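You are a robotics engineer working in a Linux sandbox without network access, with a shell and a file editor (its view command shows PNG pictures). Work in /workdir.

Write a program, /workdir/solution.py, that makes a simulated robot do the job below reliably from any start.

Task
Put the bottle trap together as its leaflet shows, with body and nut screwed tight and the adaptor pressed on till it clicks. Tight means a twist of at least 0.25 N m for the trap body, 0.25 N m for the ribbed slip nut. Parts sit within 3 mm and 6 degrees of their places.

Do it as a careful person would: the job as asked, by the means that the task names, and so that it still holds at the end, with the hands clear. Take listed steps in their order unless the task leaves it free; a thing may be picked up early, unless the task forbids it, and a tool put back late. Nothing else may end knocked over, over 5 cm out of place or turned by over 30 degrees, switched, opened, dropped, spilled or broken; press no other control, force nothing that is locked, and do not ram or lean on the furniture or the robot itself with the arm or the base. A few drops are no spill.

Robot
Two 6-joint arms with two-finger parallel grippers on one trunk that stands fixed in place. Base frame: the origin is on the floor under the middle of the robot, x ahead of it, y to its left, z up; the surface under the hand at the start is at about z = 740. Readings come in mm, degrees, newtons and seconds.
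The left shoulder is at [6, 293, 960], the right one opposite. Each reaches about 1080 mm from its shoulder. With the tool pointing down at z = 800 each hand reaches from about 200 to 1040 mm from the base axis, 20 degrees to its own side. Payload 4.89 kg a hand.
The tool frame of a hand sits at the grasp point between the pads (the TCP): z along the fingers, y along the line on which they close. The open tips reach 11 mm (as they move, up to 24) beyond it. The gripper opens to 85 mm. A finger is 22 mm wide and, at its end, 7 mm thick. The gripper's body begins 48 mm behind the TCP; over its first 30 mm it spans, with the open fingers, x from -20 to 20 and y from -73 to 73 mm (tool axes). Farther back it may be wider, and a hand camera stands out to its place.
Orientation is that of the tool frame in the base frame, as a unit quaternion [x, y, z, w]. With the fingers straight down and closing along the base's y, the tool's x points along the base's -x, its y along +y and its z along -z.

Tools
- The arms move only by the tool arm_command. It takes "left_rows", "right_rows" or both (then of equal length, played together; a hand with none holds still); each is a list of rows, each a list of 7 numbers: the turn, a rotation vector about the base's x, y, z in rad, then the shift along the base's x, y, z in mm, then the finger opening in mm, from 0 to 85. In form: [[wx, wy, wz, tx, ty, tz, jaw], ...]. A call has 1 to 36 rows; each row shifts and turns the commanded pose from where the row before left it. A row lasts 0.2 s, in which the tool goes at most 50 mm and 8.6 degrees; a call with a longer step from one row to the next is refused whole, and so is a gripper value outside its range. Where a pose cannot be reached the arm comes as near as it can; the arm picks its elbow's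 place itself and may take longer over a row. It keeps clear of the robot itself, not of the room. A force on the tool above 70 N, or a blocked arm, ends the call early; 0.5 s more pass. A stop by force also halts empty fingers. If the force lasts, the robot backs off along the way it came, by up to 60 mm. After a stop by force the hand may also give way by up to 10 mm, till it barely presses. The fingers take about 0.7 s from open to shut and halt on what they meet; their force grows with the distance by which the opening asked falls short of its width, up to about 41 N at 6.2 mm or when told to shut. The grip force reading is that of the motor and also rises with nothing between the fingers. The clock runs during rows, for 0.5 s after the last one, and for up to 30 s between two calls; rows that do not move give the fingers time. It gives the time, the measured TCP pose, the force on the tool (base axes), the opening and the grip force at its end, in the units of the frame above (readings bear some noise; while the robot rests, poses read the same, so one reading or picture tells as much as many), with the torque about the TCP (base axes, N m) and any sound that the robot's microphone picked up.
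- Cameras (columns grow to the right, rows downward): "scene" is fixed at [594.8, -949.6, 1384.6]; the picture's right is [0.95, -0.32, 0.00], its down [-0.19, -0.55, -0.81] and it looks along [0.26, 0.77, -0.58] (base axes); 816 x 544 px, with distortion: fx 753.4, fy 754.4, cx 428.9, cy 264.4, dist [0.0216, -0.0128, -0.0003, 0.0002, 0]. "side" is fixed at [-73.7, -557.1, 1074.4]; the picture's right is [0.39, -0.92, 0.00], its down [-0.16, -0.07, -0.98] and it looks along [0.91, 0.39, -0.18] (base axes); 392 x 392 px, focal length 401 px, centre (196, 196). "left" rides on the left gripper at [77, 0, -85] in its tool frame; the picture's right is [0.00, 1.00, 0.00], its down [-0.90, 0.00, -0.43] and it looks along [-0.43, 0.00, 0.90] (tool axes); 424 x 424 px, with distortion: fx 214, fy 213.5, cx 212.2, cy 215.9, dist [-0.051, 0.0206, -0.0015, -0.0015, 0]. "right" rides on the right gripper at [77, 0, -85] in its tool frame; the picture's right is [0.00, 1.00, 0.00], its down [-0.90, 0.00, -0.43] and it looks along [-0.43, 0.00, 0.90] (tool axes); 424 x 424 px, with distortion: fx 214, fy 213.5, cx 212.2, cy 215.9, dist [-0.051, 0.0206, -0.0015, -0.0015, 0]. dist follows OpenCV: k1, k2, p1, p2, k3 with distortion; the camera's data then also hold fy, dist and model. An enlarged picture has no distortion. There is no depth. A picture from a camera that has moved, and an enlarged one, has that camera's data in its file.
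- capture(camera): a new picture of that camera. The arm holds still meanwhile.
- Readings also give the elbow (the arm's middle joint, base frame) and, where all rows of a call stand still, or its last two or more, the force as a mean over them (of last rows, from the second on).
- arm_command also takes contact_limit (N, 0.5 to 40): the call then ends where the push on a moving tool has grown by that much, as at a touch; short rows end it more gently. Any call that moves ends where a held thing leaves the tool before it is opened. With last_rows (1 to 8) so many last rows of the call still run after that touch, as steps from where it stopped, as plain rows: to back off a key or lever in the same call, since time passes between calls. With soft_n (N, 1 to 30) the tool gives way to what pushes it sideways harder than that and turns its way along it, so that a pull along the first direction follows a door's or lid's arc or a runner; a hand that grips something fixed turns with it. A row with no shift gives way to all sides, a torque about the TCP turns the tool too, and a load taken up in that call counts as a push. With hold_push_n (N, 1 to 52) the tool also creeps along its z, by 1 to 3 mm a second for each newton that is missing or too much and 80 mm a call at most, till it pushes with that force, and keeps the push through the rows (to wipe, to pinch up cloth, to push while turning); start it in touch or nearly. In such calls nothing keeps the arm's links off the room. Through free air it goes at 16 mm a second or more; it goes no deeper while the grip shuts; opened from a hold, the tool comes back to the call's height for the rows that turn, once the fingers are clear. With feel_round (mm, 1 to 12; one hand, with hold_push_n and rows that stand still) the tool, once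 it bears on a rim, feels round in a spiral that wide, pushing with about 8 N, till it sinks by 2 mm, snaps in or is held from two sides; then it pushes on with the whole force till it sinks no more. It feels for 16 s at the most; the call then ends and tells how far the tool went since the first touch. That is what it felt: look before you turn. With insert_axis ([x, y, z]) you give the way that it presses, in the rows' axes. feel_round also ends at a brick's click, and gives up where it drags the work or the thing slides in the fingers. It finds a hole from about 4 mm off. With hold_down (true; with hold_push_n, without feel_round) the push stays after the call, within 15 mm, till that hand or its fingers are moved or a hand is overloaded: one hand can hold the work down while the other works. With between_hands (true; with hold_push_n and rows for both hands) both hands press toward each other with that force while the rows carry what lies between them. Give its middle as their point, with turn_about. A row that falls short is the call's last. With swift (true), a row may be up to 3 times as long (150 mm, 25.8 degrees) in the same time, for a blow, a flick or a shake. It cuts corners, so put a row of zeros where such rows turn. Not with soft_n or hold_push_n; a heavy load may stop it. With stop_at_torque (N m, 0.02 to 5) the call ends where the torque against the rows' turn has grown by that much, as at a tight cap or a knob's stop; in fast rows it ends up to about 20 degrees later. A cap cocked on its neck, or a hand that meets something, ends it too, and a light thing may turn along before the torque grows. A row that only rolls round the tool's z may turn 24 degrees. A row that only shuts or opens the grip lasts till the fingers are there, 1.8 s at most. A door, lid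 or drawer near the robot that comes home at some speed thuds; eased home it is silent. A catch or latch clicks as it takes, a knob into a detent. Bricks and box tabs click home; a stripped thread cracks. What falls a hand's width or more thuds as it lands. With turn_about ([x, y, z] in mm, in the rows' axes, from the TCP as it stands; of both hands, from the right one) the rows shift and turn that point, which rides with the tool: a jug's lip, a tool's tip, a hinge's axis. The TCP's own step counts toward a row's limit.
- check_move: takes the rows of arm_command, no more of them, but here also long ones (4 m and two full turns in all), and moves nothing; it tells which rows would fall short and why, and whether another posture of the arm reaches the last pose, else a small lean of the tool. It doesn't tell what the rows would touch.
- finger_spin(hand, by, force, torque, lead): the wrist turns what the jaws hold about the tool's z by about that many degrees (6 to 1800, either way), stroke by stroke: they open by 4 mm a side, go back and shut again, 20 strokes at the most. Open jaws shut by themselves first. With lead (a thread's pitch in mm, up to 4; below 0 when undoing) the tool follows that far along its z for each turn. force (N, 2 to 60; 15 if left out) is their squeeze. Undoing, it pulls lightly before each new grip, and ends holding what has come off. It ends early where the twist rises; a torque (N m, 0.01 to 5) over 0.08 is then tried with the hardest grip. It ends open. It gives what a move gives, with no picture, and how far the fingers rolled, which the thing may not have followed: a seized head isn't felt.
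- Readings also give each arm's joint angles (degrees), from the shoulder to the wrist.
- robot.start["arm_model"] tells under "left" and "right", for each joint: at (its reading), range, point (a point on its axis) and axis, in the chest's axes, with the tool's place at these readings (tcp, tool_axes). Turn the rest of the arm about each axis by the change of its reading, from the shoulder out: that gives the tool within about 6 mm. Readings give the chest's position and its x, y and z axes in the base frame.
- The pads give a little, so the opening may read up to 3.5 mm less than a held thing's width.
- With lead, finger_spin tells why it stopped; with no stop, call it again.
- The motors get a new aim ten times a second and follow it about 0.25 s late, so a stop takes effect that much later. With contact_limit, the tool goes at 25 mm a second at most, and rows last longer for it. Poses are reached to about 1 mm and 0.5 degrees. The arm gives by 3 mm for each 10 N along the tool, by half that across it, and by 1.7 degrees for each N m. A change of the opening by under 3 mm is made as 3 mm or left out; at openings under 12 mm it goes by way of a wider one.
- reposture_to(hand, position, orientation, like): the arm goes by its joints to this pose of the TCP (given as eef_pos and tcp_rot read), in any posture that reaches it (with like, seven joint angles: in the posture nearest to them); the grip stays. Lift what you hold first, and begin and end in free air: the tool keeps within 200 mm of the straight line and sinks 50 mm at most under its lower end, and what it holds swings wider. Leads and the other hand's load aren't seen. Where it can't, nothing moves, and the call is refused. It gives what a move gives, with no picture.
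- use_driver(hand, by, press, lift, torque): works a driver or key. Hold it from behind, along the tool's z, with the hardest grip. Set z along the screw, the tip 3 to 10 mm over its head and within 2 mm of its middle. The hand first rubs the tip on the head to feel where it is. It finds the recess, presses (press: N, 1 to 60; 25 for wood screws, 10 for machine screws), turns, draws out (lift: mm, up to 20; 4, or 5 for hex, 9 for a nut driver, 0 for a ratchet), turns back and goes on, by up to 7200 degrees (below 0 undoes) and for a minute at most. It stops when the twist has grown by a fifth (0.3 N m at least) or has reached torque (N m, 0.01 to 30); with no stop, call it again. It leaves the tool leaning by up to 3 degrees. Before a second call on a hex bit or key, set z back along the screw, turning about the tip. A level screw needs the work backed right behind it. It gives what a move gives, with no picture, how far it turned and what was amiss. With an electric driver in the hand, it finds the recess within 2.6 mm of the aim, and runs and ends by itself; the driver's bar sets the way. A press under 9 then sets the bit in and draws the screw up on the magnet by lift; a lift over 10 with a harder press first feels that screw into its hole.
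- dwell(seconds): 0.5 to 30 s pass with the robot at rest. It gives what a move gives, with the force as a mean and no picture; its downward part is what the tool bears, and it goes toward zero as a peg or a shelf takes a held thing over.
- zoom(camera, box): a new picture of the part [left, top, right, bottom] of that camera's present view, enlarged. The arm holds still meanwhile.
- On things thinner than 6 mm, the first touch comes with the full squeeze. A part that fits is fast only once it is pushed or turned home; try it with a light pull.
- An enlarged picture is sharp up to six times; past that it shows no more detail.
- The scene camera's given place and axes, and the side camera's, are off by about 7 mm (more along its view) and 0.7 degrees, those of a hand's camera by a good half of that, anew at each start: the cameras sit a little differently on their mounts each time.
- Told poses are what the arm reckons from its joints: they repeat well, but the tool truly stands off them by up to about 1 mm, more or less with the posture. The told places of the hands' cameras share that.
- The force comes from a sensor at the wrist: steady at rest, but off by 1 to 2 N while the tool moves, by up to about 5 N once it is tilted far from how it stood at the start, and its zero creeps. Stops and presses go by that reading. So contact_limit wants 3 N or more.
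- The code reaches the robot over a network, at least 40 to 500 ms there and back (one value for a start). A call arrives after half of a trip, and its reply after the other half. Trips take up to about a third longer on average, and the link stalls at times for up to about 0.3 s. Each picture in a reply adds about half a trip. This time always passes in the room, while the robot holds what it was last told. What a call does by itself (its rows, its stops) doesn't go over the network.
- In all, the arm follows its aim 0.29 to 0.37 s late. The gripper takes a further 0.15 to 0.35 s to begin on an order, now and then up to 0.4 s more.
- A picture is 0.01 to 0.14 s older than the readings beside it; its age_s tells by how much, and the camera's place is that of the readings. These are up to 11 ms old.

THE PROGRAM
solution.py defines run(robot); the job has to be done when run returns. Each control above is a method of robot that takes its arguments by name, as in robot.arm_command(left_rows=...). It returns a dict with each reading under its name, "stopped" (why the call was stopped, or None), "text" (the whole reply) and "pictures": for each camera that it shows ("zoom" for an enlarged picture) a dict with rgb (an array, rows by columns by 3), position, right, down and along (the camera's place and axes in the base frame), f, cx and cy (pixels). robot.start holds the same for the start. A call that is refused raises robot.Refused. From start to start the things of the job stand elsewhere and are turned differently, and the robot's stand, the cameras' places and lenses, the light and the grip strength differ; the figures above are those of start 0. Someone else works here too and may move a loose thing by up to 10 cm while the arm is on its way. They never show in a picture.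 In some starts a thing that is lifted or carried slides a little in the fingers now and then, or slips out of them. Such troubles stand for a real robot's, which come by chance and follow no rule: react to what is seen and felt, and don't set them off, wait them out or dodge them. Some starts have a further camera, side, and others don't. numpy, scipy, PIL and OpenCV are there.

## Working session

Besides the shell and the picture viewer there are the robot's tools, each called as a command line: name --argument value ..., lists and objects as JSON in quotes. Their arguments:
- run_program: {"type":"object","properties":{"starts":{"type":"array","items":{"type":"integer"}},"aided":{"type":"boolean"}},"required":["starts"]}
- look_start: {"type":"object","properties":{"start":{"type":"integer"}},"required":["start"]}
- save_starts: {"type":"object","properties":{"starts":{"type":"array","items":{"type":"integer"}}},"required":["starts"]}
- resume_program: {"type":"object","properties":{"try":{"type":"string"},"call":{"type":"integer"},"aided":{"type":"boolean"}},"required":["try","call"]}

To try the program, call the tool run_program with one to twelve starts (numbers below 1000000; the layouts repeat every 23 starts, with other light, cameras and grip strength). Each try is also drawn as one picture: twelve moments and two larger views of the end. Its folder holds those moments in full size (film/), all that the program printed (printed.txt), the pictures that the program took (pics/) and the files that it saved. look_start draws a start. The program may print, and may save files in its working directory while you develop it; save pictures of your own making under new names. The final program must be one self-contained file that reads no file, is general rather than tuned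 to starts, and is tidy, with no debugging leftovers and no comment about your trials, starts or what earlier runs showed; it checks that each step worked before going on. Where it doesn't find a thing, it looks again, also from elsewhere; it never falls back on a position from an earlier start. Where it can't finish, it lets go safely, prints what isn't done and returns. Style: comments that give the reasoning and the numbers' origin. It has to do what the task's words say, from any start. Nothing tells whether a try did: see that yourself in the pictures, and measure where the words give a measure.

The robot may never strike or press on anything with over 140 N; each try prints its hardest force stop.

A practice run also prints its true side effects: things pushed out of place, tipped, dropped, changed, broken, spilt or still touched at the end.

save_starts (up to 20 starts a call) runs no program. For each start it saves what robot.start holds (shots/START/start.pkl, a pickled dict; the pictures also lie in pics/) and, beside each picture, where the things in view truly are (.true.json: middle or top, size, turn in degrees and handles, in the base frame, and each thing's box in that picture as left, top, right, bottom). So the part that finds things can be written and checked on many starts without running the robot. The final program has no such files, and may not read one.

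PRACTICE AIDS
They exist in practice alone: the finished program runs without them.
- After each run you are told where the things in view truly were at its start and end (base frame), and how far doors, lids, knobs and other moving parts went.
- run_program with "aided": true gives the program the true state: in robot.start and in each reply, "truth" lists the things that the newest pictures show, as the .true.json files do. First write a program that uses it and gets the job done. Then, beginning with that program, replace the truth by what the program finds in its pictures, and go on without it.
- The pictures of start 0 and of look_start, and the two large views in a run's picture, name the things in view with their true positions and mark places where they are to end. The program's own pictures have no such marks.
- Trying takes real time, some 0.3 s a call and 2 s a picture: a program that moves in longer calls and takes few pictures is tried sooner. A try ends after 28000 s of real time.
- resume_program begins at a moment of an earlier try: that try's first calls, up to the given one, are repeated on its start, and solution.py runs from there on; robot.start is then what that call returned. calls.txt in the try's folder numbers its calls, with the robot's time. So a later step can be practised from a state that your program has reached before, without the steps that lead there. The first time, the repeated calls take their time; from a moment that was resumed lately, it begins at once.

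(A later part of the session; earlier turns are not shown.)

```bash
cd /workdir; mkdir -p dev; cat > dev/overview.py <<'E'
import pickle,json,glob,numpy as np,cv2
for s in range(40):
    d=pickle.load(open(f'shots/{s}/start.pkl','rb'))
    th={}
    seen={}
    for f in glob.glob(f'shots/{s}/pics/*.true.json'):
        for t in json.load(open(f))['things']:
            th[t['name']]=t; seen.setdefault(t['name'],[]).append(f.split('_')[-1][:2])
    print('START',s,'L',d['left_eef_pos'],'R',d['right_eef_pos'],'chest',d['chest position'],'scene',d['pictures']['scene']['position'],d['pictures']['scene']['f'],d['pictures']['scene']['rgb'].shape,d['pictures']['left']['f'],d['pictures']['left']['rgb'].shape,list(d['pictures']))
    if s<25:
      for n,t in th.items():
        print('   ',n,t.get('centre'),t.get('size'),t.get('yaw'),t.get('tilt'),t.get('foot_top_z'),'' if 'sc' in seen[n] else 'NOT IN SCENE')
ims=[pickle.load(open(f'shots/{s}/start.pkl','rb'))['pictures']['scene']['rgb'] for s in range(24)]
for k in range(4):
    sub=[cv2.putText(cv2.resize(i,(816,544)).copy(),str(k*6+j),(10,30),0,1,(255,255,0),2) for j,i in enumerate(ims[k*6:k*6+6])]
    cv2.imwrite(f'dev/ov{k}.png',np.vstack([np.hstack(sub[i:i+2]) for i in (0,2,4)])[:,:,::-1])
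E
python3 dev/overview.py; python3 -c "
import cv2,scipy,numpy;print(cv2.__version__,scipy.__version__,numpy.__version__)
import importlib
for m in ['torch','sklearn','matplotlib','numba','mujoco','skimage']:
    print(m, importlib.util.find_spec(m))
"; which gcc g++ cc
```

```text
START 0 L [557.0, 61.0, 1052.7] R [506.0, -402.4, 995.6] chest [-0.1, -0.0, 960.2] scene [ 594.8 -949.6 1384.6] 753.4 (544, 816, 3) 214.0 (424, 424, 3) ['scene', 'right', 'left', 'side']
    trap bowl [826.0, -227.0, 768.0] [59.0, 59.0, 56.0] -31.0 0 [740.0, 796.0] 
    scrap sieve [733.0, -166.0, 775.0] [44.0, 44.0, 70.0] -12.0 0 [740.0, 810.0] 
    bowl seal [947.0, -335.0, 743.0] [59.0, 59.0, 7.0] -54.0 0 [740.0, 747.0] 
    inlet tube [882.0, -109.0, 785.0] [31.0, 31.0, 90.0] 115.0 0 [740.0, 830.0] 
    tube washer [784.0, -344.0, 743.0] [38.0, 38.0, 7.0] -15.0 0 [740.0, 747.0] 
    trap body [845.0, -410.0, 780.0] [87.0, 59.0, 80.0] -151.0 0 [740.0, 820.0] 
    ribbed slip nut [687.0, -328.0, 752.0] [48.0, 48.0, 23.0] -142.0 0 [740.0, 763.0] 
    waste adaptor [664.0, -232.0, 758.0] [47.0, 47.0, 36.0] 77.0 0 [740.0, 776.0] 
    wooden linen tray [573.0, -530.0, 751.0] [210.0, 440.0, 22.0] -135.0 0 [740.0, 762.0] 
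    hand towel [374.0, -633.0, 760.0] None None None None 
START 1 L [611.3, 100.7, 1036.4] R [615.4, -369.7, 1047.7] chest [-0.2, 0.0, 959.9] scene [-152.6 -723.  1540.7] 753.4 (544, 816, 3) 214.0 (424, 424, 3) ['scene', 'right', 'left', 'side']
    trap bowl [837.0, -133.0, 768.0] [59.0, 59.0, 56.0] -136.0 0 [740.0, 796.0] 
    scrap sieve [996.0, -281.0, 775.0] [44.0, 44.0, 70.0] -137.0 0 [740.0, 810.0] 
    bowl seal [947.0, -216.0, 743.0] [59.0, 59.0, 7.0] 20.0 0 [740.0, 747.0] 
    inlet tube [845.0, -229.0, 785.0] [31.0, 31.0, 90.0] 35.0 0 [740.0, 830.0] 
    tube washer [916.0, -353.0, 743.0] [38.0, 38.0, 7.0] -47.0 0 [740.0, 747.0] 
    trap body [784.0, -281.0, 780.0] [87.0, 59.0, 80.0] 140.0 0 [740.0, 820.0] 
    ribbed slip nut [891.0, -64.0, 752.0] [48.0, 48.0, 23.0] 87.0 0 [740.0, 763.0] 
    waste adaptor [841.0, -384.0, 758.0] [47.0, 47.0, 36.0] -122.0 0 [740.0, 776.0] 
    wooden linen tray [679.0, -495.0, 751.0] [210.0, 440.0, 22.0] -135.0 0 [740.0, 762.0] 
    hand towel [480.0, -597.0, 760.0] None None None None 
START 2 L [550.5, 103.8, 1059.8] R [595.6, -483.8, 1035.1] chest [-0.0, 0.0, 960.3] scene [ 885.8 -739.7 1671.4] 604.2 (544, 816, 3) 214.0 (424, 424, 3) ['scene', 'right', 'left', 'side']
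    trap bowl [913.0, -191.0, 768.0] [59.0, 59.0, 56.0] -8.0 0 [740.0, 796.0] 
    scrap sieve [790.0, -119.0, 775.0] [44.0, 44.0, 70.0] -150.0 0 [740.0, 810.0] 
    bowl seal [877.0, -366.0, 743.0] [59.0, 59.0, 7.0] -37.0 0 [740.0, 747.0] 
    inlet tube [756.0, -289.0, 785.0] [31.0, 31.0, 90.0] -81.0 0 [740.0, 830.0] 
    tube washer [875.0, -105.0, 743.0] [38.0, 38.0, 7.0] -76.0 0 [740.0, 747.0] 
    trap body [1035.0, -264.0, 780.0] [87.0, 59.0, 80.0] -87.0 0 [740.0, 820.0] 
    ribbed slip nut [850.0, -263.0, 752.0] [48.0, 48.0, 23.0] -37.0 0 [740.0, 763.0] 
    waste adaptor [704.0, -227.0, 758.0] [47.0, 47.0, 36.0] -161.0 0 [740.0, 776.0] 
    wooden linen tray [679.0, -495.0, 751.0] [210.0, 440.0, 22.0] -135.0 0 [740.0, 762.0] 
    hand towel [480.0, -597.0, 760.0] None None None None 
START 3 L [556.7, 64.8, 1103.0] R [513.2, -559.2, 1078.2] chest [-0.1, -0.0, 960.1] scene [ -77.8 -628.1 1369. ] 753.4 (544, 816, 3) 214.0 (424, 424, 3) ['scene', 'right', 'left', 'side']
    trap bowl [814.0, -380.0, 768.0] [59.0, 59.0, 56.0] -127.0 0 [740.0, 796.0] 
    scrap sieve [911.0, -442.0, 775.0] [44.0, 44.0, 70.0] -134.0 0 [740.0, 810.0] 
    bowl seal [938.0, -325.0, 743.0] [59.0, 59.0, 7.0] -95.0 0 [740.0, 747.0] 
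    inlet tube [806.0, -488.0, 785.0] [31.0, 31.0, 90.0] -128.0 0 [740.0, 830.0] 
    tube washer [906.0, -195.0, 743.0] [38.0, 38.0, 7.0] 132.0 0 [740.0, 747.0] 
    trap body [642.0, -314.0, 780.0] [87.0, 59.0, 80.0] -14.0 0 [740.0, 820.0] 
    ribbed slip nut [809.0, -239.0, 752.0] [48.0, 48.0, 23.0] -28.0 0 [740.0, 763.0] 
    waste adaptor [762.0, -179.0, 758.0] [47.0, 47.0, 36.0] -63.0 0 [740.0, 776.0] 
    hand towel [445.0, -703.0, 760.0] None None None None 
    wooden linen tray [643.0, -601.0, 751.0] [210.0, 440.0, 22.0] -135.0 0 [740.0, 762.0] 
START 4 L [556.5, 69.8, 1080.0] R [621.2, -392.1, 1045.1] chest [-0.2, 0.0, 959.8] scene [ 121.4 -214.  1523.1] 753.4 (544, 816, 3) 214.0 (424, 424, 3) ['scene', 'right', 'left', 'side']
    trap bowl [659.0, -188.0, 768.0] [59.0, 59.0, 56.0] 141.0 0 [740.0, 796.0] 
    scrap sieve [897.0, -77.0, 775.0] [44.0, 44.0, 70.0] -64.0 0 [740.0, 810.0] 
    bowl seal [872.0, -245.0, 743.0] [59.0, 59.0, 7.0] -88.0 0 [740.0, 747.0] 
    inlet tube [750.0, -270.0, 785.0] [31.0, 31.0, 90.0] -70.0 0 [740.0, 830.0] 
    tube washer [965.0, -115.0, 743.0] [38.0, 38.0, 7.0] 137.0 0 [740.0, 747.0] 
    trap body [927.0, -347.0, 780.0] [87.0, 59.0, 80.0] 143.0 0 [740.0, 820.0] 
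    ribbed slip nut [727.0, -128.0, 752.0] [48.0, 48.0, 23.0] -123.0 0 [740.0, 763.0] 
    waste adaptor [848.0, -150.0, 758.0] [47.0, 47.0, 36.0] -137.0 0 [740.0, 776.0] 
    wooden linen tray [643.0, -460.0, 751.0] [210.0, 440.0, 22.0] -135.0 0 [740.0, 762.0] 
    hand towel [445.0, -562.0, 760.0] None None None None 
START 5 L [560.4, 2.1, 1027.2] R [484.1, -406.1, 1050.9] chest [-0.0, -0.0, 960.0] scene [  98.  -729.1 1352.4] 753.4 (544, 816, 3) 214.0 (424, 424, 3) ['scene', 'right', 'left', 'side']
    trap bowl [759.0, -377.0, 768.0] [59.0, 59.0, 56.0] 61.0 0 [740.0, 796.0] 
    scrap sieve [852.0, -109.0, 775.0] [44.0, 44.0, 70.0] -50.0 0 [740.0, 810.0] 
    bowl seal [898.0, -454.0, 743.0] [59.0, 59.0, 7.0] -33.0 0 [740.0, 747.0] 
    inlet tube [715.0, -282.0, 785.0] [31.0, 31.0, 90.0] 2.0 0 [740.0, 830.0] 
    tube washer [897.0, -185.0, 743.0] [38.0, 38.0, 7.0] -21.0 0 [740.0, 747.0] 
    trap body [960.0, -281.0, 780.0] [87.0, 59.0, 80.0] 89.0 0 [740.0, 820.0] 
    ribbed slip nut [716.0, -156.0, 752.0] [48.0, 48.0, 23.0] 53.0 0 [740.0, 763.0] 
    waste adaptor [774.0, -206.0, 758.0] [47.0, 47.0, 36.0] 102.0 0 [740.0, 776.0] 
    wooden linen tray [608.0, -566.0, 751.0] [210.0, 440.0, 22.0] -135.0 0 [740.0, 762.0] 
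    hand towel [410.0, -668.0, 760.0] None None None None 
START 6 L [560.5, 7.4, 1075.4] R [476.7, -442.8, 1042.8] chest [0.1, 0.0, 960.1] scene [ 594.4 -973.  1438.5] 753.4 (544, 816, 3) 214.0 (424, 424, 3) ['scene', 'right', 'left', 'side']
    trap bowl [754.0, -350.0, 768.0] [59.0, 59.0, 56.0] 10.0 0 [740.0, 796.0] 
    scrap sieve [978.0, -208.0, 775.0] [44.0, 44.0, 70.0] 114.0 0 [740.0, 810.0] 
    bowl seal [897.0, -143.0, 743.0] [59.0, 59.0, 7.0] 10.0 0 [740.0, 747.0] 
    inlet tube [833.0, -458.0, 785.0] [31.0, 31.0, 90.0] -176.0 0 [740.0, 830.0] 
    tube washer [819.0, -225.0, 743.0] [38.0, 38.0, 7.0] 137.0 0 [740.0, 747.0] 
    trap body [888.0, -275.0, 780.0] [87.0, 59.0, 80.0] 148.0 0 [740.0, 820.0] 
    ribbed slip nut [725.0, -235.0, 752.0] [48.0, 48.0, 23.0] -146.0 0 [740.0, 763.0] 
    waste adaptor [640.0, -288.0, 758.0] [47.0, 47.0, 36.0] 109.0 0 [740.0, 776.0] 
    wooden linen tray [608.0, -566.0, 751.0] [210.0, 440.0, 22.0] -135.0 0 [740.0, 762.0] 
    hand towel [410.0, -668.0, 760.0] None None None None 
START 7 L [461.4, 110.5, 1004.4] R [462.5, -424.9, 1068.5] chest [-0.2, 0.1, 959.9] scene [ 486.4 -873.6 1542.7] 753.4 (544, 816, 3) 214.0 (424, 424, 3) ['scene', 'right', 'left', 'side']
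    trap bowl [788.0, -66.0, 768.0] [59.0, 59.0, 56.0] 166.0 0 [740.0, 796.0] 
    scrap sieve [847.0, -204.0, 775.0] [44.0, 44.0, 70.0] 75.0 0 [740.0, 810.0] 
    bowl seal [626.0, -213.0, 743.0] [59.0, 59.0, 7.0] 145.0 0 [740.0, 747.0] 
    inlet tube [776.0, -400.0, 785.0] [31.0, 31.0, 90.0] 139.0 0 [740.0, 830.0] 
    tube washer [679.0, -322.0, 743.0] [38.0, 38.0, 7.0] -162.0 0 [740.0, 747.0] 
    trap body [917.0, -316.0, 780.0] [87.0, 59.0, 80.0] 22.0 0 [740.0, 820.0] 
    ribbed slip nut [778.0, -292.0, 752.0] [48.0, 48.0, 23.0] -51.0 0 [740.0, 763.0] 
    waste adaptor [754.0, -172.0, 758.0] [47.0, 47.0, 36.0] 72.0 0 [740.0, 776.0] 
    wooden linen tray [573.0, -530.0, 751.0] [210.0, 440.0, 22.0] -135.0 0 [740.0, 762.0] 
    hand towel [374.0, -633.0, 760.0] None None None None 
START 8 L [644.5, 53.6, 994.7] R [533.5, -329.1, 1102.3] chest [0.1, 0.1, 959.8] scene [ 780.6 -759.1 1605.4] 706.9 (544, 816, 3) 214.0 (424, 424, 3) ['scene', 'right', 'left', 'side']
    trap bowl [895.0, -208.0, 768.0] [59.0, 59.0, 56.0] -149.0 0 [740.0, 796.0] 
    scrap sieve [825.0, -288.0, 775.0] [44.0, 44.0, 70.0] -142.0 0 [740.0, 810.0] 
    bowl seal [815.0, -71.0, 743.0] [59.0, 59.0, 7.0] 20.0 0 [740.0, 747.0] 
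    inlet tube [702.0, -265.0, 785.0] [31.0, 31.0, 90.0] -32.0 0 [740.0, 830.0] 
    tube washer [931.0, -333.0, 743.0] [38.0, 38.0, 7.0] 173.0 0 [740.0, 747.0] 
    trap body [999.0, -248.0, 780.0] [87.0, 59.0, 80.0] 0.0 0 [740.0, 820.0] 
    ribbed slip nut [793.0, -171.0, 752.0] [48.0, 48.0, 23.0] -43.0 0 [740.0, 763.0] 
    waste adaptor [901.0, -29.0, 758.0] [47.0, 47.0, 36.0] -166.0 0 [740.0, 776.0] 
    wooden linen tray [679.0, -495.0, 751.0] [210.0, 440.0, 22.0] -135.0 0 [740.0, 762.0] 
    hand towel [480.0, -597.0, 760.0] None None None None 
START 9 L [442.8, 471.6, 1000.0] R [465.8, 89.4, 1036.1] chest [0.0, -0.1, 960.0] scene [ 841.3 -111.8 1560.8] 753.4 (544, 816, 3) 214.0 (424, 424, 3) ['scene', 'right', 'left', 'side']
    trap bowl [674.0, 323.0, 768.0] [59.0, 59.0, 56.0] -13.0 0 [740.0, 796.0] 
    scrap sieve [461.0, 568.0, 775.0] [44.0, 44.0, 70.0] -66.0 0 [740.0, 810.0] 
    bowl seal [612.0, 556.0, 743.0] [59.0, 59.0, 7.0] 24.0 0 [740.0, 747.0] 
    inlet tube [599.0, 412.0, 785.0] [31.0, 31.0, 90.0] -34.0 0 [740.0, 830.0] 
    tube washer [777.0, 278.0, 743.0] [38.0, 38.0, 7.0] -42.0 0 [740.0, 747.0] 
    trap body [744.0, 474.0, 780.0] [87.0, 59.0, 80.0] -14.0 0 [740.0, 820.0] 
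    ribbed slip nut [533.0, 455.0, 752.0] [48.0, 48.0, 23.0] -99.0 0 [740.0, 763.0] 
    waste adaptor [478.0, 364.0, 758.0] [47.0, 47.0, 36.0] -48.0 0 [740.0, 776.0] 
    wooden linen tray [630.0, 80.0, 751.0] [210.0, 440.0, 22.0] -90.0 0 [740.0, 762.0] 
    hand towel [562.0, -133.0, 760.0] None None None None 
START 10 L [472.7, -33.7, 1104.0] R [520.1, -529.8, 1007.9] chest [0.1, -0.1, 959.9] scene [  301.3 -1314.5  1584. ] 753.4 (544, 816, 3) 214.0 (424, 424, 3) ['scene', 'right', 'left', 'side']
    trap bowl [797.0, -414.0, 768.0] [59.0, 59.0, 56.0] -71.0 0 [740.0, 796.0] 
    scrap sieve [583.0, -282.0, 775.0] [44.0, 44.0, 70.0] 129.0 0 [740.0, 810.0] 
    bowl seal [727.0, -220.0, 743.0] [59.0, 59.0, 7.0] 43.0 0 [740.0, 747.0] 
    inlet tube [876.0, -376.0, 785.0] [31.0, 31.0, 90.0] -144.0 0 [740.0, 830.0] 
    tube washer [834.0, -330.0, 743.0] [38.0, 38.0, 7.0] 124.0 0 [740.0, 747.0] 
    trap body [870.0, -246.0, 780.0] [87.0, 59.0, 80.0] -133.0 0 [740.0, 820.0] 
    ribbed slip nut [788.0, -172.0, 752.0] [48.0, 48.0, 23.0] 37.0 0 [740.0, 763.0] 
    waste adaptor [647.0, -338.0, 758.0] [47.0, 47.0, 36.0] -67.0 0 [740.0, 776.0] 
    wooden linen tray [608.0, -566.0, 751.0] [210.0, 440.0, 22.0] -135.0 0 [740.0, 762.0] 
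    hand towel [410.0, -668.0, 760.0] None None None None 
START 11 L [554.4, 82.5, 1065.4] R [486.5, -375.3, 1029.3] chest [0.1, 0.1, 959.9] scene [  97.  -674.1 1371.7] 753.4 (544, 816, 3) 214.0 (424, 424, 3) ['scene', 'right', 'left', 'side']
    trap bowl [864.0, -250.0, 768.0] [59.0, 59.0, 56.0] 46.0 0 [740.0, 796.0] 
    scrap sieve [720.0, -320.0, 775.0] [44.0, 44.0, 70.0] 138.0 0 [740.0, 810.0] 
    bowl seal [866.0, -107.0, 743.0] [59.0, 59.0, 7.0] -65.0 0 [740.0, 747.0] 
    inlet tube [919.0, -365.0, 785.0] [31.0, 31.0, 90.0] -160.0 0 [740.0, 830.0] 
    tube washer [701.0, -207.0, 743.0] [38.0, 38.0, 7.0] 33.0 0 [740.0, 747.0] 
    trap body [851.0, -470.0, 780.0] [87.0, 59.0, 80.0] 27.0 0 [740.0, 820.0] 
    ribbed slip nut [781.0, -283.0, 752.0] [48.0, 48.0, 23.0] 52.0 0 [740.0, 763.0] 
    waste adaptor [798.0, -195.0, 758.0] [47.0, 47.0, 36.0] -129.0 0 [740.0, 776.0] 
    wooden linen tray [608.0, -566.0, 751.0] [210.0, 440.0, 22.0] -135.0 0 [740.0, 762.0] 
    hand towel [410.0, -668.0, 760.0] None None None None 
START 12 L [558.2, 49.0, 1034.6] R [457.7, -481.6, 1100.3] chest [-0.2, 0.1, 960.0] scene [  32.4 -279.  1561.9] 753.4 (544, 816, 3) 214.0 (424, 424, 3) ['scene', 'right', 'left', 'side']
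    trap bowl [900.0, -380.0, 768.0] [59.0, 59.0, 56.0] 37.0 0 [740.0, 796.0] 
    scrap sieve [697.0, -231.0, 775.0] [44.0, 44.0, 70.0] 92.0 0 [740.0, 810.0] 
    bowl seal [769.0, -282.0, 743.0] [59.0, 59.0, 7.0] -97.0 0 [740.0, 747.0] 
    inlet tube [979.0, -183.0, 785.0] [31.0, 31.0, 90.0] -43.0 0 [740.0, 830.0] 
    tube washer [792.0, -166.0, 743.0] [38.0, 38.0, 7.0] 110.0 0 [740.0, 747.0] 
    trap body [874.0, -97.0, 780.0] [87.0, 59.0, 80.0] -168.0 0 [740.0, 820.0] 
    ribbed slip nut [889.0, -219.0, 752.0] [48.0, 48.0, 23.0] -45.0 0 [740.0, 763.0] 
    waste adaptor [806.0, -21.0, 758.0] [47.0, 47.0, 36.0] -51.0 0 [740.0, 776.0] 
    hand towel [445.0, -562.0, 760.0] None None None None 
    wooden linen tray [643.0, -460.0, 751.0] [210.0, 440.0, 22.0] -135.0 0 [740.0, 762.0] 
START 13 L [352.3, 436.0, 1066.4] R [558.7, 28.3, 1073.2] chest [0.2, 0.0, 960.1] scene [ 877.1 -385.6 1352.6] 753.4 (544, 816, 3) 214.0 (424, 424, 3) ['scene', 'right', 'left', 'side']
    trap bowl [761.0, 465.0, 768.0] [59.0, 59.0, 56.0] -121.0 0 [740.0, 796.0] 
    scrap sieve [538.0, 523.0, 775.0] [44.0, 44.0, 70.0] 104.0 0 [740.0, 810.0] 
    bowl seal [531.0, 419.0, 743.0] [59.0, 59.0, 7.0] -115.0 0 [740.0, 747.0] 
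    inlet tube [620.0, 273.0, 785.0] [31.0, 31.0, 90.0] 110.0 0 [740.0, 830.0] 
    tube washer [808.0, 227.0, 743.0] [38.0, 38.0, 7.0] 103.0 0 [740.0, 747.0] 
    trap body [484.0, 283.0, 780.0] [87.0, 59.0, 80.0] 64.0 0 [740.0, 820.0] 
    ribbed slip nut [791.0, 318.0, 752.0] [48.0, 48.0, 23.0] -129.0 0 [740.0, 763.0] 
    waste adaptor [668.0, 361.0, 758.0] [47.0, 47.0, 36.0] 162.0 0 [740.0, 776.0] 
    wooden linen tray [680.0, 30.0, 751.0] [210.0, 440.0, 22.0] -90.0 0 [740.0, 762.0] 
    hand towel [612.0, -182.0, 760.0] None None None None 
START 14 L [368.5, 423.5, 1045.4] R [560.1, 18.1, 1035.1] chest [0.1, -0.1, 959.9] scene [ 910.9 -136.5 1509.5] 753.4 (544, 816, 3) 214.0 (424, 424, 3) ['scene', 'right', 'left', 'side']
    trap bowl [688.0, 388.0, 768.0] [59.0, 59.0, 56.0] 18.0 0 [740.0, 796.0] 
    scrap sieve [414.0, 385.0, 775.0] [44.0, 44.0, 70.0] -168.0 0 [740.0, 810.0] 
    bowl seal [513.0, 449.0, 743.0] [59.0, 59.0, 7.0] -90.0 0 [740.0, 747.0] 
    inlet tube [478.0, 348.0, 785.0] [31.0, 31.0, 90.0] -36.0 0 [740.0, 830.0] 
    tube washer [678.0, 536.0, 743.0] [38.0, 38.0, 7.0] -51.0 0 [740.0, 747.0] 
    trap body [382.0, 460.0, 780.0] [87.0, 59.0, 80.0] 176.0 0 [740.0, 820.0] 
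    ribbed slip nut [549.0, 533.0, 752.0] [48.0, 48.0, 23.0] -121.0 0 [740.0, 763.0] 
    waste adaptor [458.0, 253.0, 758.0] [47.0, 47.0, 36.0] -77.0 0 [740.0, 776.0] 
    wooden linen tray [580.0, 30.0, 751.0] [210.0, 440.0, 22.0] -90.0 0 [740.0, 762.0] 
    hand towel [512.0, -183.0, 760.0] None None None None 
START 15 L [551.0, 100.1, 1088.1] R [657.8, -407.3, 1102.5] chest [-0.0, -0.1, 960.1] scene [ 3.0000e-01 -1.8640e+02  1.3728e+03] 753.4 (544, 816, 3) 214.0 (424, 424, 3) ['scene', 'right', 'left', 'side']
    trap bowl [853.0, -271.0, 768.0] [59.0, 59.0, 56.0] -178.0 0 [740.0, 796.0] 
    scrap sieve [947.0, -353.0, 775.0] [44.0, 44.0, 70.0] -29.0 0 [740.0, 810.0] 
    bowl seal [941.0, -143.0, 743.0] [59.0, 59.0, 7.0] 130.0 0 [740.0, 747.0] 
    inlet tube [755.0, -60.0, 785.0] [31.0, 31.0, 90.0] -15.0 0 [740.0, 830.0] 
    tube washer [776.0, -204.0, 743.0] [38.0, 38.0, 7.0] 51.0 0 [740.0, 747.0] 
    trap body [1070.0, -157.0, 780.0] [87.0, 59.0, 80.0] -47.0 0 [740.0, 820.0] 
    ribbed slip nut [874.0, -21.0, 752.0] [48.0, 48.0, 23.0] 155.0 0 [740.0, 763.0] 
    waste adaptor [718.0, -124.0, 758.0] [47.0, 47.0, 36.0] 11.0 0 [740.0, 776.0] 
    wooden linen tray [679.0, -424.0, 751.0] [210.0, 440.0, 22.0] -135.0 0 [740.0, 762.0] 
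    hand towel [480.0, -527.0, 760.0] None None None None 
START 16 L [312.2, 465.5, 993.6] R [560.3, 22.7, 1060.1] chest [0.0, -0.1, 959.9] scene [ 800.7 -218.9 1608.3] 753.4 (544, 816, 3) 214.0 (424, 424, 3) ['scene', 'right', 'left', 'side']
    trap bowl [557.0, 526.0, 768.0] [59.0, 59.0, 56.0] 113.0 0 [740.0, 796.0] 
    scrap sieve [739.0, 338.0, 775.0] [44.0, 44.0, 70.0] -166.0 0 [740.0, 810.0] 
    bowl seal [686.0, 557.0, 743.0] [59.0, 59.0, 7.0] 10.0 0 [740.0, 747.0] 
    inlet tube [646.0, 314.0, 785.0] [31.0, 31.0, 90.0] -22.0 0 [740.0, 830.0] 
    tube washer [701.0, 438.0, 743.0] [38.0, 38.0, 7.0] -97.0 0 [740.0, 747.0] 
    trap body [805.0, 424.0, 780.0] [87.0, 59.0, 80.0] -16.0 0 [740.0, 820.0] 
    ribbed slip nut [877.0, 277.0, 752.0] [48.0, 48.0, 23.0] 53.0 0 [740.0, 763.0] 
    waste adaptor [534.0, 325.0, 758.0] [47.0, 47.0, 36.0] 65.0 0 [740.0, 776.0] 
    hand towel [662.0, -133.0, 760.0] None None None None 
    wooden linen tray [730.0, 80.0, 751.0] [210.0, 440.0, 22.0] -90.0 0 [740.0, 762.0] 
START 17 L [419.4, 437.8, 1048.0] R [556.7, 68.3, 1027.7] chest [0.0, -0.1, 960.0] scene [1020.  -186.4 1456.5] 751.2 (544, 816, 3) 214.0 (424, 424, 3) ['scene', 'right', 'left', 'side']
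    trap bowl [757.0, 336.0, 768.0] [59.0, 59.0, 56.0] 128.0 0 [740.0, 796.0] 
    scrap sieve [609.0, 458.0, 775.0] [44.0, 44.0, 70.0] -96.0 0 [740.0, 810.0] 
    bowl seal [732.0, 477.0, 743.0] [59.0, 59.0, 7.0] 70.0 0 [740.0, 747.0] 
    inlet tube [602.0, 211.0, 785.0] [31.0, 31.0, 90.0] -31.0 0 [740.0, 830.0] 
    tube washer [710.0, 258.0, 743.0] [38.0, 38.0, 7.0] 7.0 0 [740.0, 747.0] 
    trap body [536.0, 424.0, 780.0] [87.0, 59.0, 80.0] -96.0 0 [740.0, 820.0] 
    ribbed slip nut [618.0, 379.0, 752.0] [48.0, 48.0, 23.0] 158.0 0 [740.0, 763.0] 
    waste adaptor [530.0, 231.0, 758.0] [47.0, 47.0, 36.0] -9.0 0 [740.0, 776.0] 
    wooden linen tray [680.0, 30.0, 751.0] [210.0, 440.0, 22.0] -90.0 0 [740.0, 762.0] 
    hand towel [612.0, -183.0, 760.0] None None None None 
START 18 L [472.6, 37.4, 1103.5] R [570.0, -445.9, 1101.7] chest [0.1, 0.0, 959.8] scene [  98.1 -694.9 1413.6] 753.4 (544, 816, 3) 214.0 (424, 424, 3) ['scene', 'right', 'left', 'side']
    trap bowl [766.0, -191.0, 768.0] [59.0, 59.0, 56.0] -39.0 0 [740.0, 796.0] 
    scrap sieve [932.0, -317.0, 775.0] [44.0, 44.0, 70.0] 63.0 0 [740.0, 810.0] 
    bowl seal [870.0, -116.0, 743.0] [59.0, 59.0, 7.0] 74.0 0 [740.0, 747.0] 
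    inlet tube [982.0, -199.0, 785.0] [31.0, 31.0, 90.0] -33.0 0 [740.0, 830.0] 
    tube washer [907.0, -411.0, 743.0] [38.0, 38.0, 7.0] 96.0 0 [740.0, 747.0] 
    trap body [842.0, -291.0, 780.0] [87.0, 59.0, 80.0] 37.0 0 [740.0, 820.0] 
    ribbed slip nut [848.0, -497.0, 752.0] [48.0, 48.0, 23.0] -118.0 0 [740.0, 763.0] 
    waste adaptor [700.0, -261.0, 758.0] [47.0, 47.0, 36.0] -97.0 0 [740.0, 776.0] 
    wooden linen tray [643.0, -530.0, 751.0] [210.0, 440.0, 22.0] -135.0 0 [740.0, 762.0] 
    hand towel [445.0, -633.0, 760.0] None None None None 
START 19 L [559.1, 43.3, 1043.4] R [471.9, -424.4, 1091.9] chest [0.0, 0.0, 960.1] scene [ 291.8 -610.6 1669. ] 731.8 (544, 816, 3) 214.0 (424, 424, 3) ['scene', 'right', 'left', 'side']
    trap bowl [808.0, -245.0, 768.0] [59.0, 59.0, 56.0] -20.0 0 [740.0, 796.0] 
    scrap sieve [1046.0, -437.0, 775.0] [44.0, 44.0, 70.0] 5.0 0 [740.0, 810.0] 
    bowl seal [942.0, -300.0, 743.0] [59.0, 59.0, 7.0] 130.0 0 [740.0, 747.0] 
    inlet tube [857.0, -554.0, 785.0] [31.0, 31.0, 90.0] 148.0 0 [740.0, 830.0] 
    tube washer [813.0, -438.0, 743.0] [38.0, 38.0, 7.0] -57.0 0 [740.0, 747.0] 
    trap body [881.0, -165.0, 780.0] [87.0, 59.0, 80.0] 173.0 0 [740.0, 820.0] 
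    ribbed slip nut [835.0, -359.0, 752.0] [48.0, 48.0, 23.0] -146.0 0 [740.0, 763.0] 
    waste adaptor [688.0, -360.0, 758.0] [47.0, 47.0, 36.0] 136.0 0 [740.0, 776.0] 
START 20 L [559.0, 46.2, 1062.1] R [515.6, -453.3, 1044.5] chest [-0.0, -0.0, 959.9] scene [-264.  -784.  1530.7] 753.4 (544, 816, 3) 214.0 (424, 424, 3) ['scene', 'right', 'left', 'side']
    trap bowl [800.0, -333.0, 768.0] [59.0, 59.0, 56.0] -40.0 0 [740.0, 796.0] 
    scrap sieve [801.0, -189.0, 775.0] [44.0, 44.0, 70.0] -20.0 0 [740.0, 810.0] 
    bowl seal [646.0, -212.0, 743.0] [59.0, 59.0, 7.0] -156.0 0 [740.0, 747.0] 
    inlet tube [871.0, -435.0, 785.0] [31.0, 31.0, 90.0] 114.0 0 [740.0, 830.0] 
    tube washer [937.0, -241.0, 743.0] [38.0, 38.0, 7.0] -133.0 0 [740.0, 747.0] 
    trap body [958.0, -375.0, 780.0] [87.0, 59.0, 80.0] 127.0 0 [740.0, 820.0] 
    ribbed slip nut [750.0, -392.0, 752.0] [48.0, 48.0, 23.0] -29.0 0 [740.0, 763.0] 
    waste adaptor [680.0, -312.0, 758.0] [47.0, 47.0, 36.0] 67.0 0 [740.0, 776.0] 
    wooden linen tray [608.0, -566.0, 751.0] [210.0, 440.0, 22.0] -135.0 0 [740.0, 762.0] 
    hand towel [410.0, -668.0, 760.0] None None None None 
START 21 L [560.7, -10.7, 1060.5] R [603.0, -519.0, 998.8] chest [-0.1, -0.1, 960.0] scene [ 561.4 -938.1 1467.9] 753.4 (544, 816, 3) 214.0 (424, 424, 3) ['scene', 'right', 'left', 'side']
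    trap bowl [664.0, -326.0, 768.0] [59.0, 59.0, 56.0] 86.0 0 [740.0, 796.0] 
    scrap sieve [804.0, -217.0, 775.0] [44.0, 44.0, 70.0] 24.0 0 [740.0, 810.0] 
    bowl seal [810.0, -77.0, 743.0] [59.0, 59.0, 7.0] -138.0 0 [740.0, 747.0] 
    inlet tube [818.0, -321.0, 785.0] [31.0, 31.0, 90.0] -66.0 0 [740.0, 830.0] 
    tube washer [753.0, -389.0, 743.0] [38.0, 38.0, 7.0] 4.0 0 [740.0, 747.0] 
    trap body [950.0, -213.0, 780.0] [87.0, 59.0, 80.0] -44.0 0 [740.0, 820.0] 
    ribbed slip nut [921.0, -357.0, 752.0] [48.0, 48.0, 23.0] -49.0 0 [740.0, 763.0] 
    waste adaptor [761.0, -130.0, 758.0] [47.0, 47.0, 36.0] 45.0 0 [740.0, 776.0] 
    wooden linen tray [608.0, -566.0, 751.0] [210.0, 440.0, 22.0] -135.0 0 [740.0, 762.0] 
    hand towel [410.0, -668.0, 760.0] None None None None 
START 22 L [645.0, 48.8, 1012.7] R [493.9, -386.6, 1028.4] chest [0.2, -0.0, 960.0] scene [ 494.7 -762.9 1552.2] 753.4 (544, 816, 3) 214.0 (424, 424, 3) ['scene', 'right', 'left', 'side']
    trap bowl [851.0, -175.0, 768.0] [59.0, 59.0, 56.0] 120.0 0 [740.0, 796.0] 
    scrap sieve [712.0, -326.0, 775.0] [44.0, 44.0, 70.0] 15.0 0 [740.0, 810.0] 
    bowl seal [817.0, -353.0, 743.0] [59.0, 59.0, 7.0] 134.0 0 [740.0, 747.0] 
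    inlet tube [1007.0, -295.0, 785.0] [31.0, 31.0, 90.0] -170.0 0 [740.0, 830.0] 
    tube washer [917.0, -325.0, 743.0] [38.0, 38.0, 7.0] 58.0 0 [740.0, 747.0] 
    trap body [623.0, -145.0, 780.0] [87.0, 59.0, 80.0] -113.0 0 [740.0, 820.0] 
    ribbed slip nut [931.0, -237.0, 752.0] [48.0, 48.0, 23.0] 138.0 0 [740.0, 763.0] 
    waste adaptor [904.0, -94.0, 758.0] [47.0, 47.0, 36.0] -43.0 0 [740.0, 776.0] 
    wooden linen tray [608.0, -495.0, 751.0] [210.0, 440.0, 22.0] -135.0 0 [740.0, 762.0] 
    hand towel [410.0, -597.0, 760.0] None None None None 
START 23 L [473.9, 24.1, 1104.0] R [514.2, -403.2, 1077.9] chest [-0.1, 0.1, 960.1] scene [ 434.3 -887.6 1418.8] 753.4 (544, 816, 3) 214.0 (424, 424, 3) ['scene', 'right', 'left', 'side']
    trap bowl [826.0, -228.0, 768.0] [59.0, 59.0, 56.0] -31.0 0 [740.0, 796.0] 
    scrap sieve [733.0, -166.0, 775.0] [44.0, 44.0, 70.0] -12.0 0 [740.0, 810.0] 
    bowl seal [947.0, -335.0, 743.0] [59.0, 59.0, 7.0] -54.0 0 [740.0, 747.0] 
    inlet tube [882.0, -109.0, 785.0] [31.0, 31.0, 90.0] 115.0 0 [740.0, 830.0] 
    tube washer [783.0, -345.0, 743.0] [38.0, 38.0, 7.0] -15.0 0 [740.0, 747.0] 
    trap body [845.0, -410.0, 780.0] [87.0, 59.0, 80.0] -151.0 0 [740.0, 820.0] 
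    ribbed slip nut [687.0, -328.0, 752.0] [48.0, 48.0, 23.0] -142.0 0 [740.0, 763.0] 
    waste adaptor [664.0, -232.0, 758.0] [47.0, 47.0, 36.0] 77.0 0 [740.0, 776.0] 
    wooden linen tray [573.0, -530.0, 751.0] [210.0, 440.0, 22.0] -135.0 0 [740.0, 762.0] 
    hand towel [374.0, -633.0, 760.0] None None None None 
START 24 L [554.9, 79.9, 1005.8] R [502.1, -407.7, 1039.4] chest [-0.0, 0.1, 960.1] scene [ 819.7 -826.8 1621. ] 672.7 (544, 816, 3) 214.0 (424, 424, 3) ['scene', 'right', 'left', 'side']
    trap bowl [837.0, -133.0, 768.0] [59.0, 59.0, 56.0] -136.0 0 [740.0, 796.0] 
    scrap sieve [996.0, -281.0, 775.0] [44.0, 44.0, 70.0] -137.0 0 [740.0, 810.0] 
    bowl seal [947.0, -215.0, 743.0] [59.0, 59.0, 7.0] 20.0 0 [740.0, 747.0] 
    inlet tube [845.0, -228.0, 785.0] [31.0, 31.0, 90.0] 35.0 0 [740.0, 830.0] 
    tube washer [916.0, -353.0, 743.0] [38.0, 38.0, 7.0] -47.0 0 [740.0, 747.0] 
    trap body [784.0, -281.0, 780.0] [87.0, 59.0, 80.0] 140.0 0 [740.0, 820.0] 
    ribbed slip nut [891.0, -64.0, 752.0] [48.0, 48.0, 23.0] 87.0 0 [740.0, 763.0] 
    waste adaptor [841.0, -384.0, 758.0] [47.0, 47.0, 36.0] -122.0 0 [740.0, 776.0] 
    hand towel [480.0, -597.0, 760.0] None None None None 
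    wooden linen tray [679.0, -495.0, 751.0] [210.0, 440.0, 22.0] -135.0 0 [740.0, 762.0] 
START 25 L [556.7, 64.5, 1063.9] R [585.7, -506.5, 1072.9] chest [0.1, -0.0, 959.9] scene [  607.2 -1005.8  1419.7] 753.4 (544, 816, 3) 214.0 (424, 424, 3) ['scene', 'right', 'left', 'side']
START 26 L [474.1, -11.5, 1103.4] R [575.1, -440.9, 1022.4] chest [-0.2, 0.1, 960.0] scene [  476.8 -1181.6  1755. ] 753.4 (544, 816, 3) 214.0 (424, 424, 3) ['scene', 'right', 'left', 'side']
START 27 L [556.7, 63.6, 1102.4] R [675.9, -413.1, 1009.2] chest [-0.1, -0.1, 960.0] scene [ 231.5 -670.9 1397. ] 753.4 (544, 816, 3) 214.0 (424, 424, 3) ['scene', 'right', 'left', 'side']
START 28 L [473.2, -30.8, 1103.8] R [501.8, -446.0, 1001.0] chest [0.1, -0.0, 960.0] scene [ -43.8 -339.5 1901.2] 753.4 (544, 816, 3) 214.0 (424, 424, 3) ['scene', 'right', 'left', 'side']
START 29 L [559.7, 36.3, 1054.2] R [464.9, -432.3, 1045.4] chest [-0.1, 0.0, 959.8] scene [ 655.3 -953.8 1479.6] 746.3 (544, 816, 3) 214.0 (424, 424, 3) ['scene', 'right', 'left', 'side']
START 30 L [466.8, 82.8, 1065.3] R [586.0, -463.2, 1006.8] chest [-0.1, 0.1, 960.1] scene [ -26.3 -988.9 1583.3] 753.4 (544, 816, 3) 214.0 (424, 424, 3) ['scene', 'right', 'left', 'side']
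START 31 L [553.2, 92.8, 1065.5] R [520.8, -440.5, 1096.9] chest [-0.1, -0.1, 960.0] scene [  66.9 -224.7 1552.1] 753.4 (544, 816, 3) 214.0 (424, 424, 3) ['scene', 'right', 'left', 'side']
START 32 L [306.8, 469.1, 1011.7] R [558.6, 54.9, 1025.3] chest [-0.0, -0.2, 960.0] scene [ 138.5 -114.1 1506.7] 753.4 (544, 816, 3) 214.0 (424, 424, 3) ['scene', 'right', 'left', 'side']
START 33 L [560.1, 33.1, 1077.4] R [441.9, -450.0, 1066.4] chest [0.0, -0.3, 960.2] scene [ 386.1 -974.6 1464.3] 753.4 (544, 816, 3) 214.0 (424, 424, 3) ['scene', 'right', 'left', 'side']
START 34 L [461.7, 107.9, 1080.9] R [618.6, -463.1, 999.3] chest [-0.0, 0.0, 960.0] scene [1019.  -614.3 1662.7] 470.9 (544, 816, 3) 214.0 (424, 424, 3) ['scene', 'right', 'left', 'side']
START 35 L [611.5, 52.7, 1022.6] R [480.7, -495.5, 1021.8] chest [0.1, 0.1, 960.0] scene [ 151.1 -387.7 1628.1] 753.4 (544, 816, 3) 214.0 (424, 424, 3) ['scene', 'right', 'left', 'side']
START 36 L [390.2, 402.3, 1080.2] R [471.7, 40.8, 1103.4] chest [-0.0, -0.1, 960.0] scene [ 388.9 -395.5 1377.4] 753.4 (544, 816, 3) 214.0 (424, 424, 3) ['scene', 'right', 'left', 'side']
START 37 L [372.3, 418.3, 1089.9] R [473.4, 27.4, 1104.1] chest [0.1, -0.1, 960.0] scene [ 922.8  -58.9 1545.3] 667.5 (544, 816, 3) 214.0 (424, 424, 3) ['scene', 'right', 'left', 'side']
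START 38 L [543.4, 136.3, 998.3] R [482.7, -372.4, 1035.0] chest [0.0, 0.1, 960.2] scene [ 570.9 -985.2 1370.2] 753.4 (544, 816, 3) 214.0 (424, 424, 3) ['scene', 'right', 'left', 'side']
START 39 L [440.2, 473.8, 1019.6] R [466.5, 85.2, 1025.0] chest [0.2, 0.0, 959.9] scene [ 482.7 -144.5 1627. ] 753.4 (544, 816, 3) 214.0 (424, 424, 3) ['scene', 'right', 'left', 'side']
4.12.0 1.16.1 2.3.5
torch None
sklearn None
matplotlib None
numba None
skimage Nonewhich: no gcc in (/usr/local/sbin:/usr/local/bin:/usr/sbin:/usr/bin:/sbin:/bin)
which: no g++ in (/usr/local/sbin:/usr/local/bin:/usr/sbin:/usr/bin:/sbin:/bin)
which: no cc in (/usr/local/sbin:/usr/local/bin:/usr/sbin:/usr/bin:/sbin:/bin)
```

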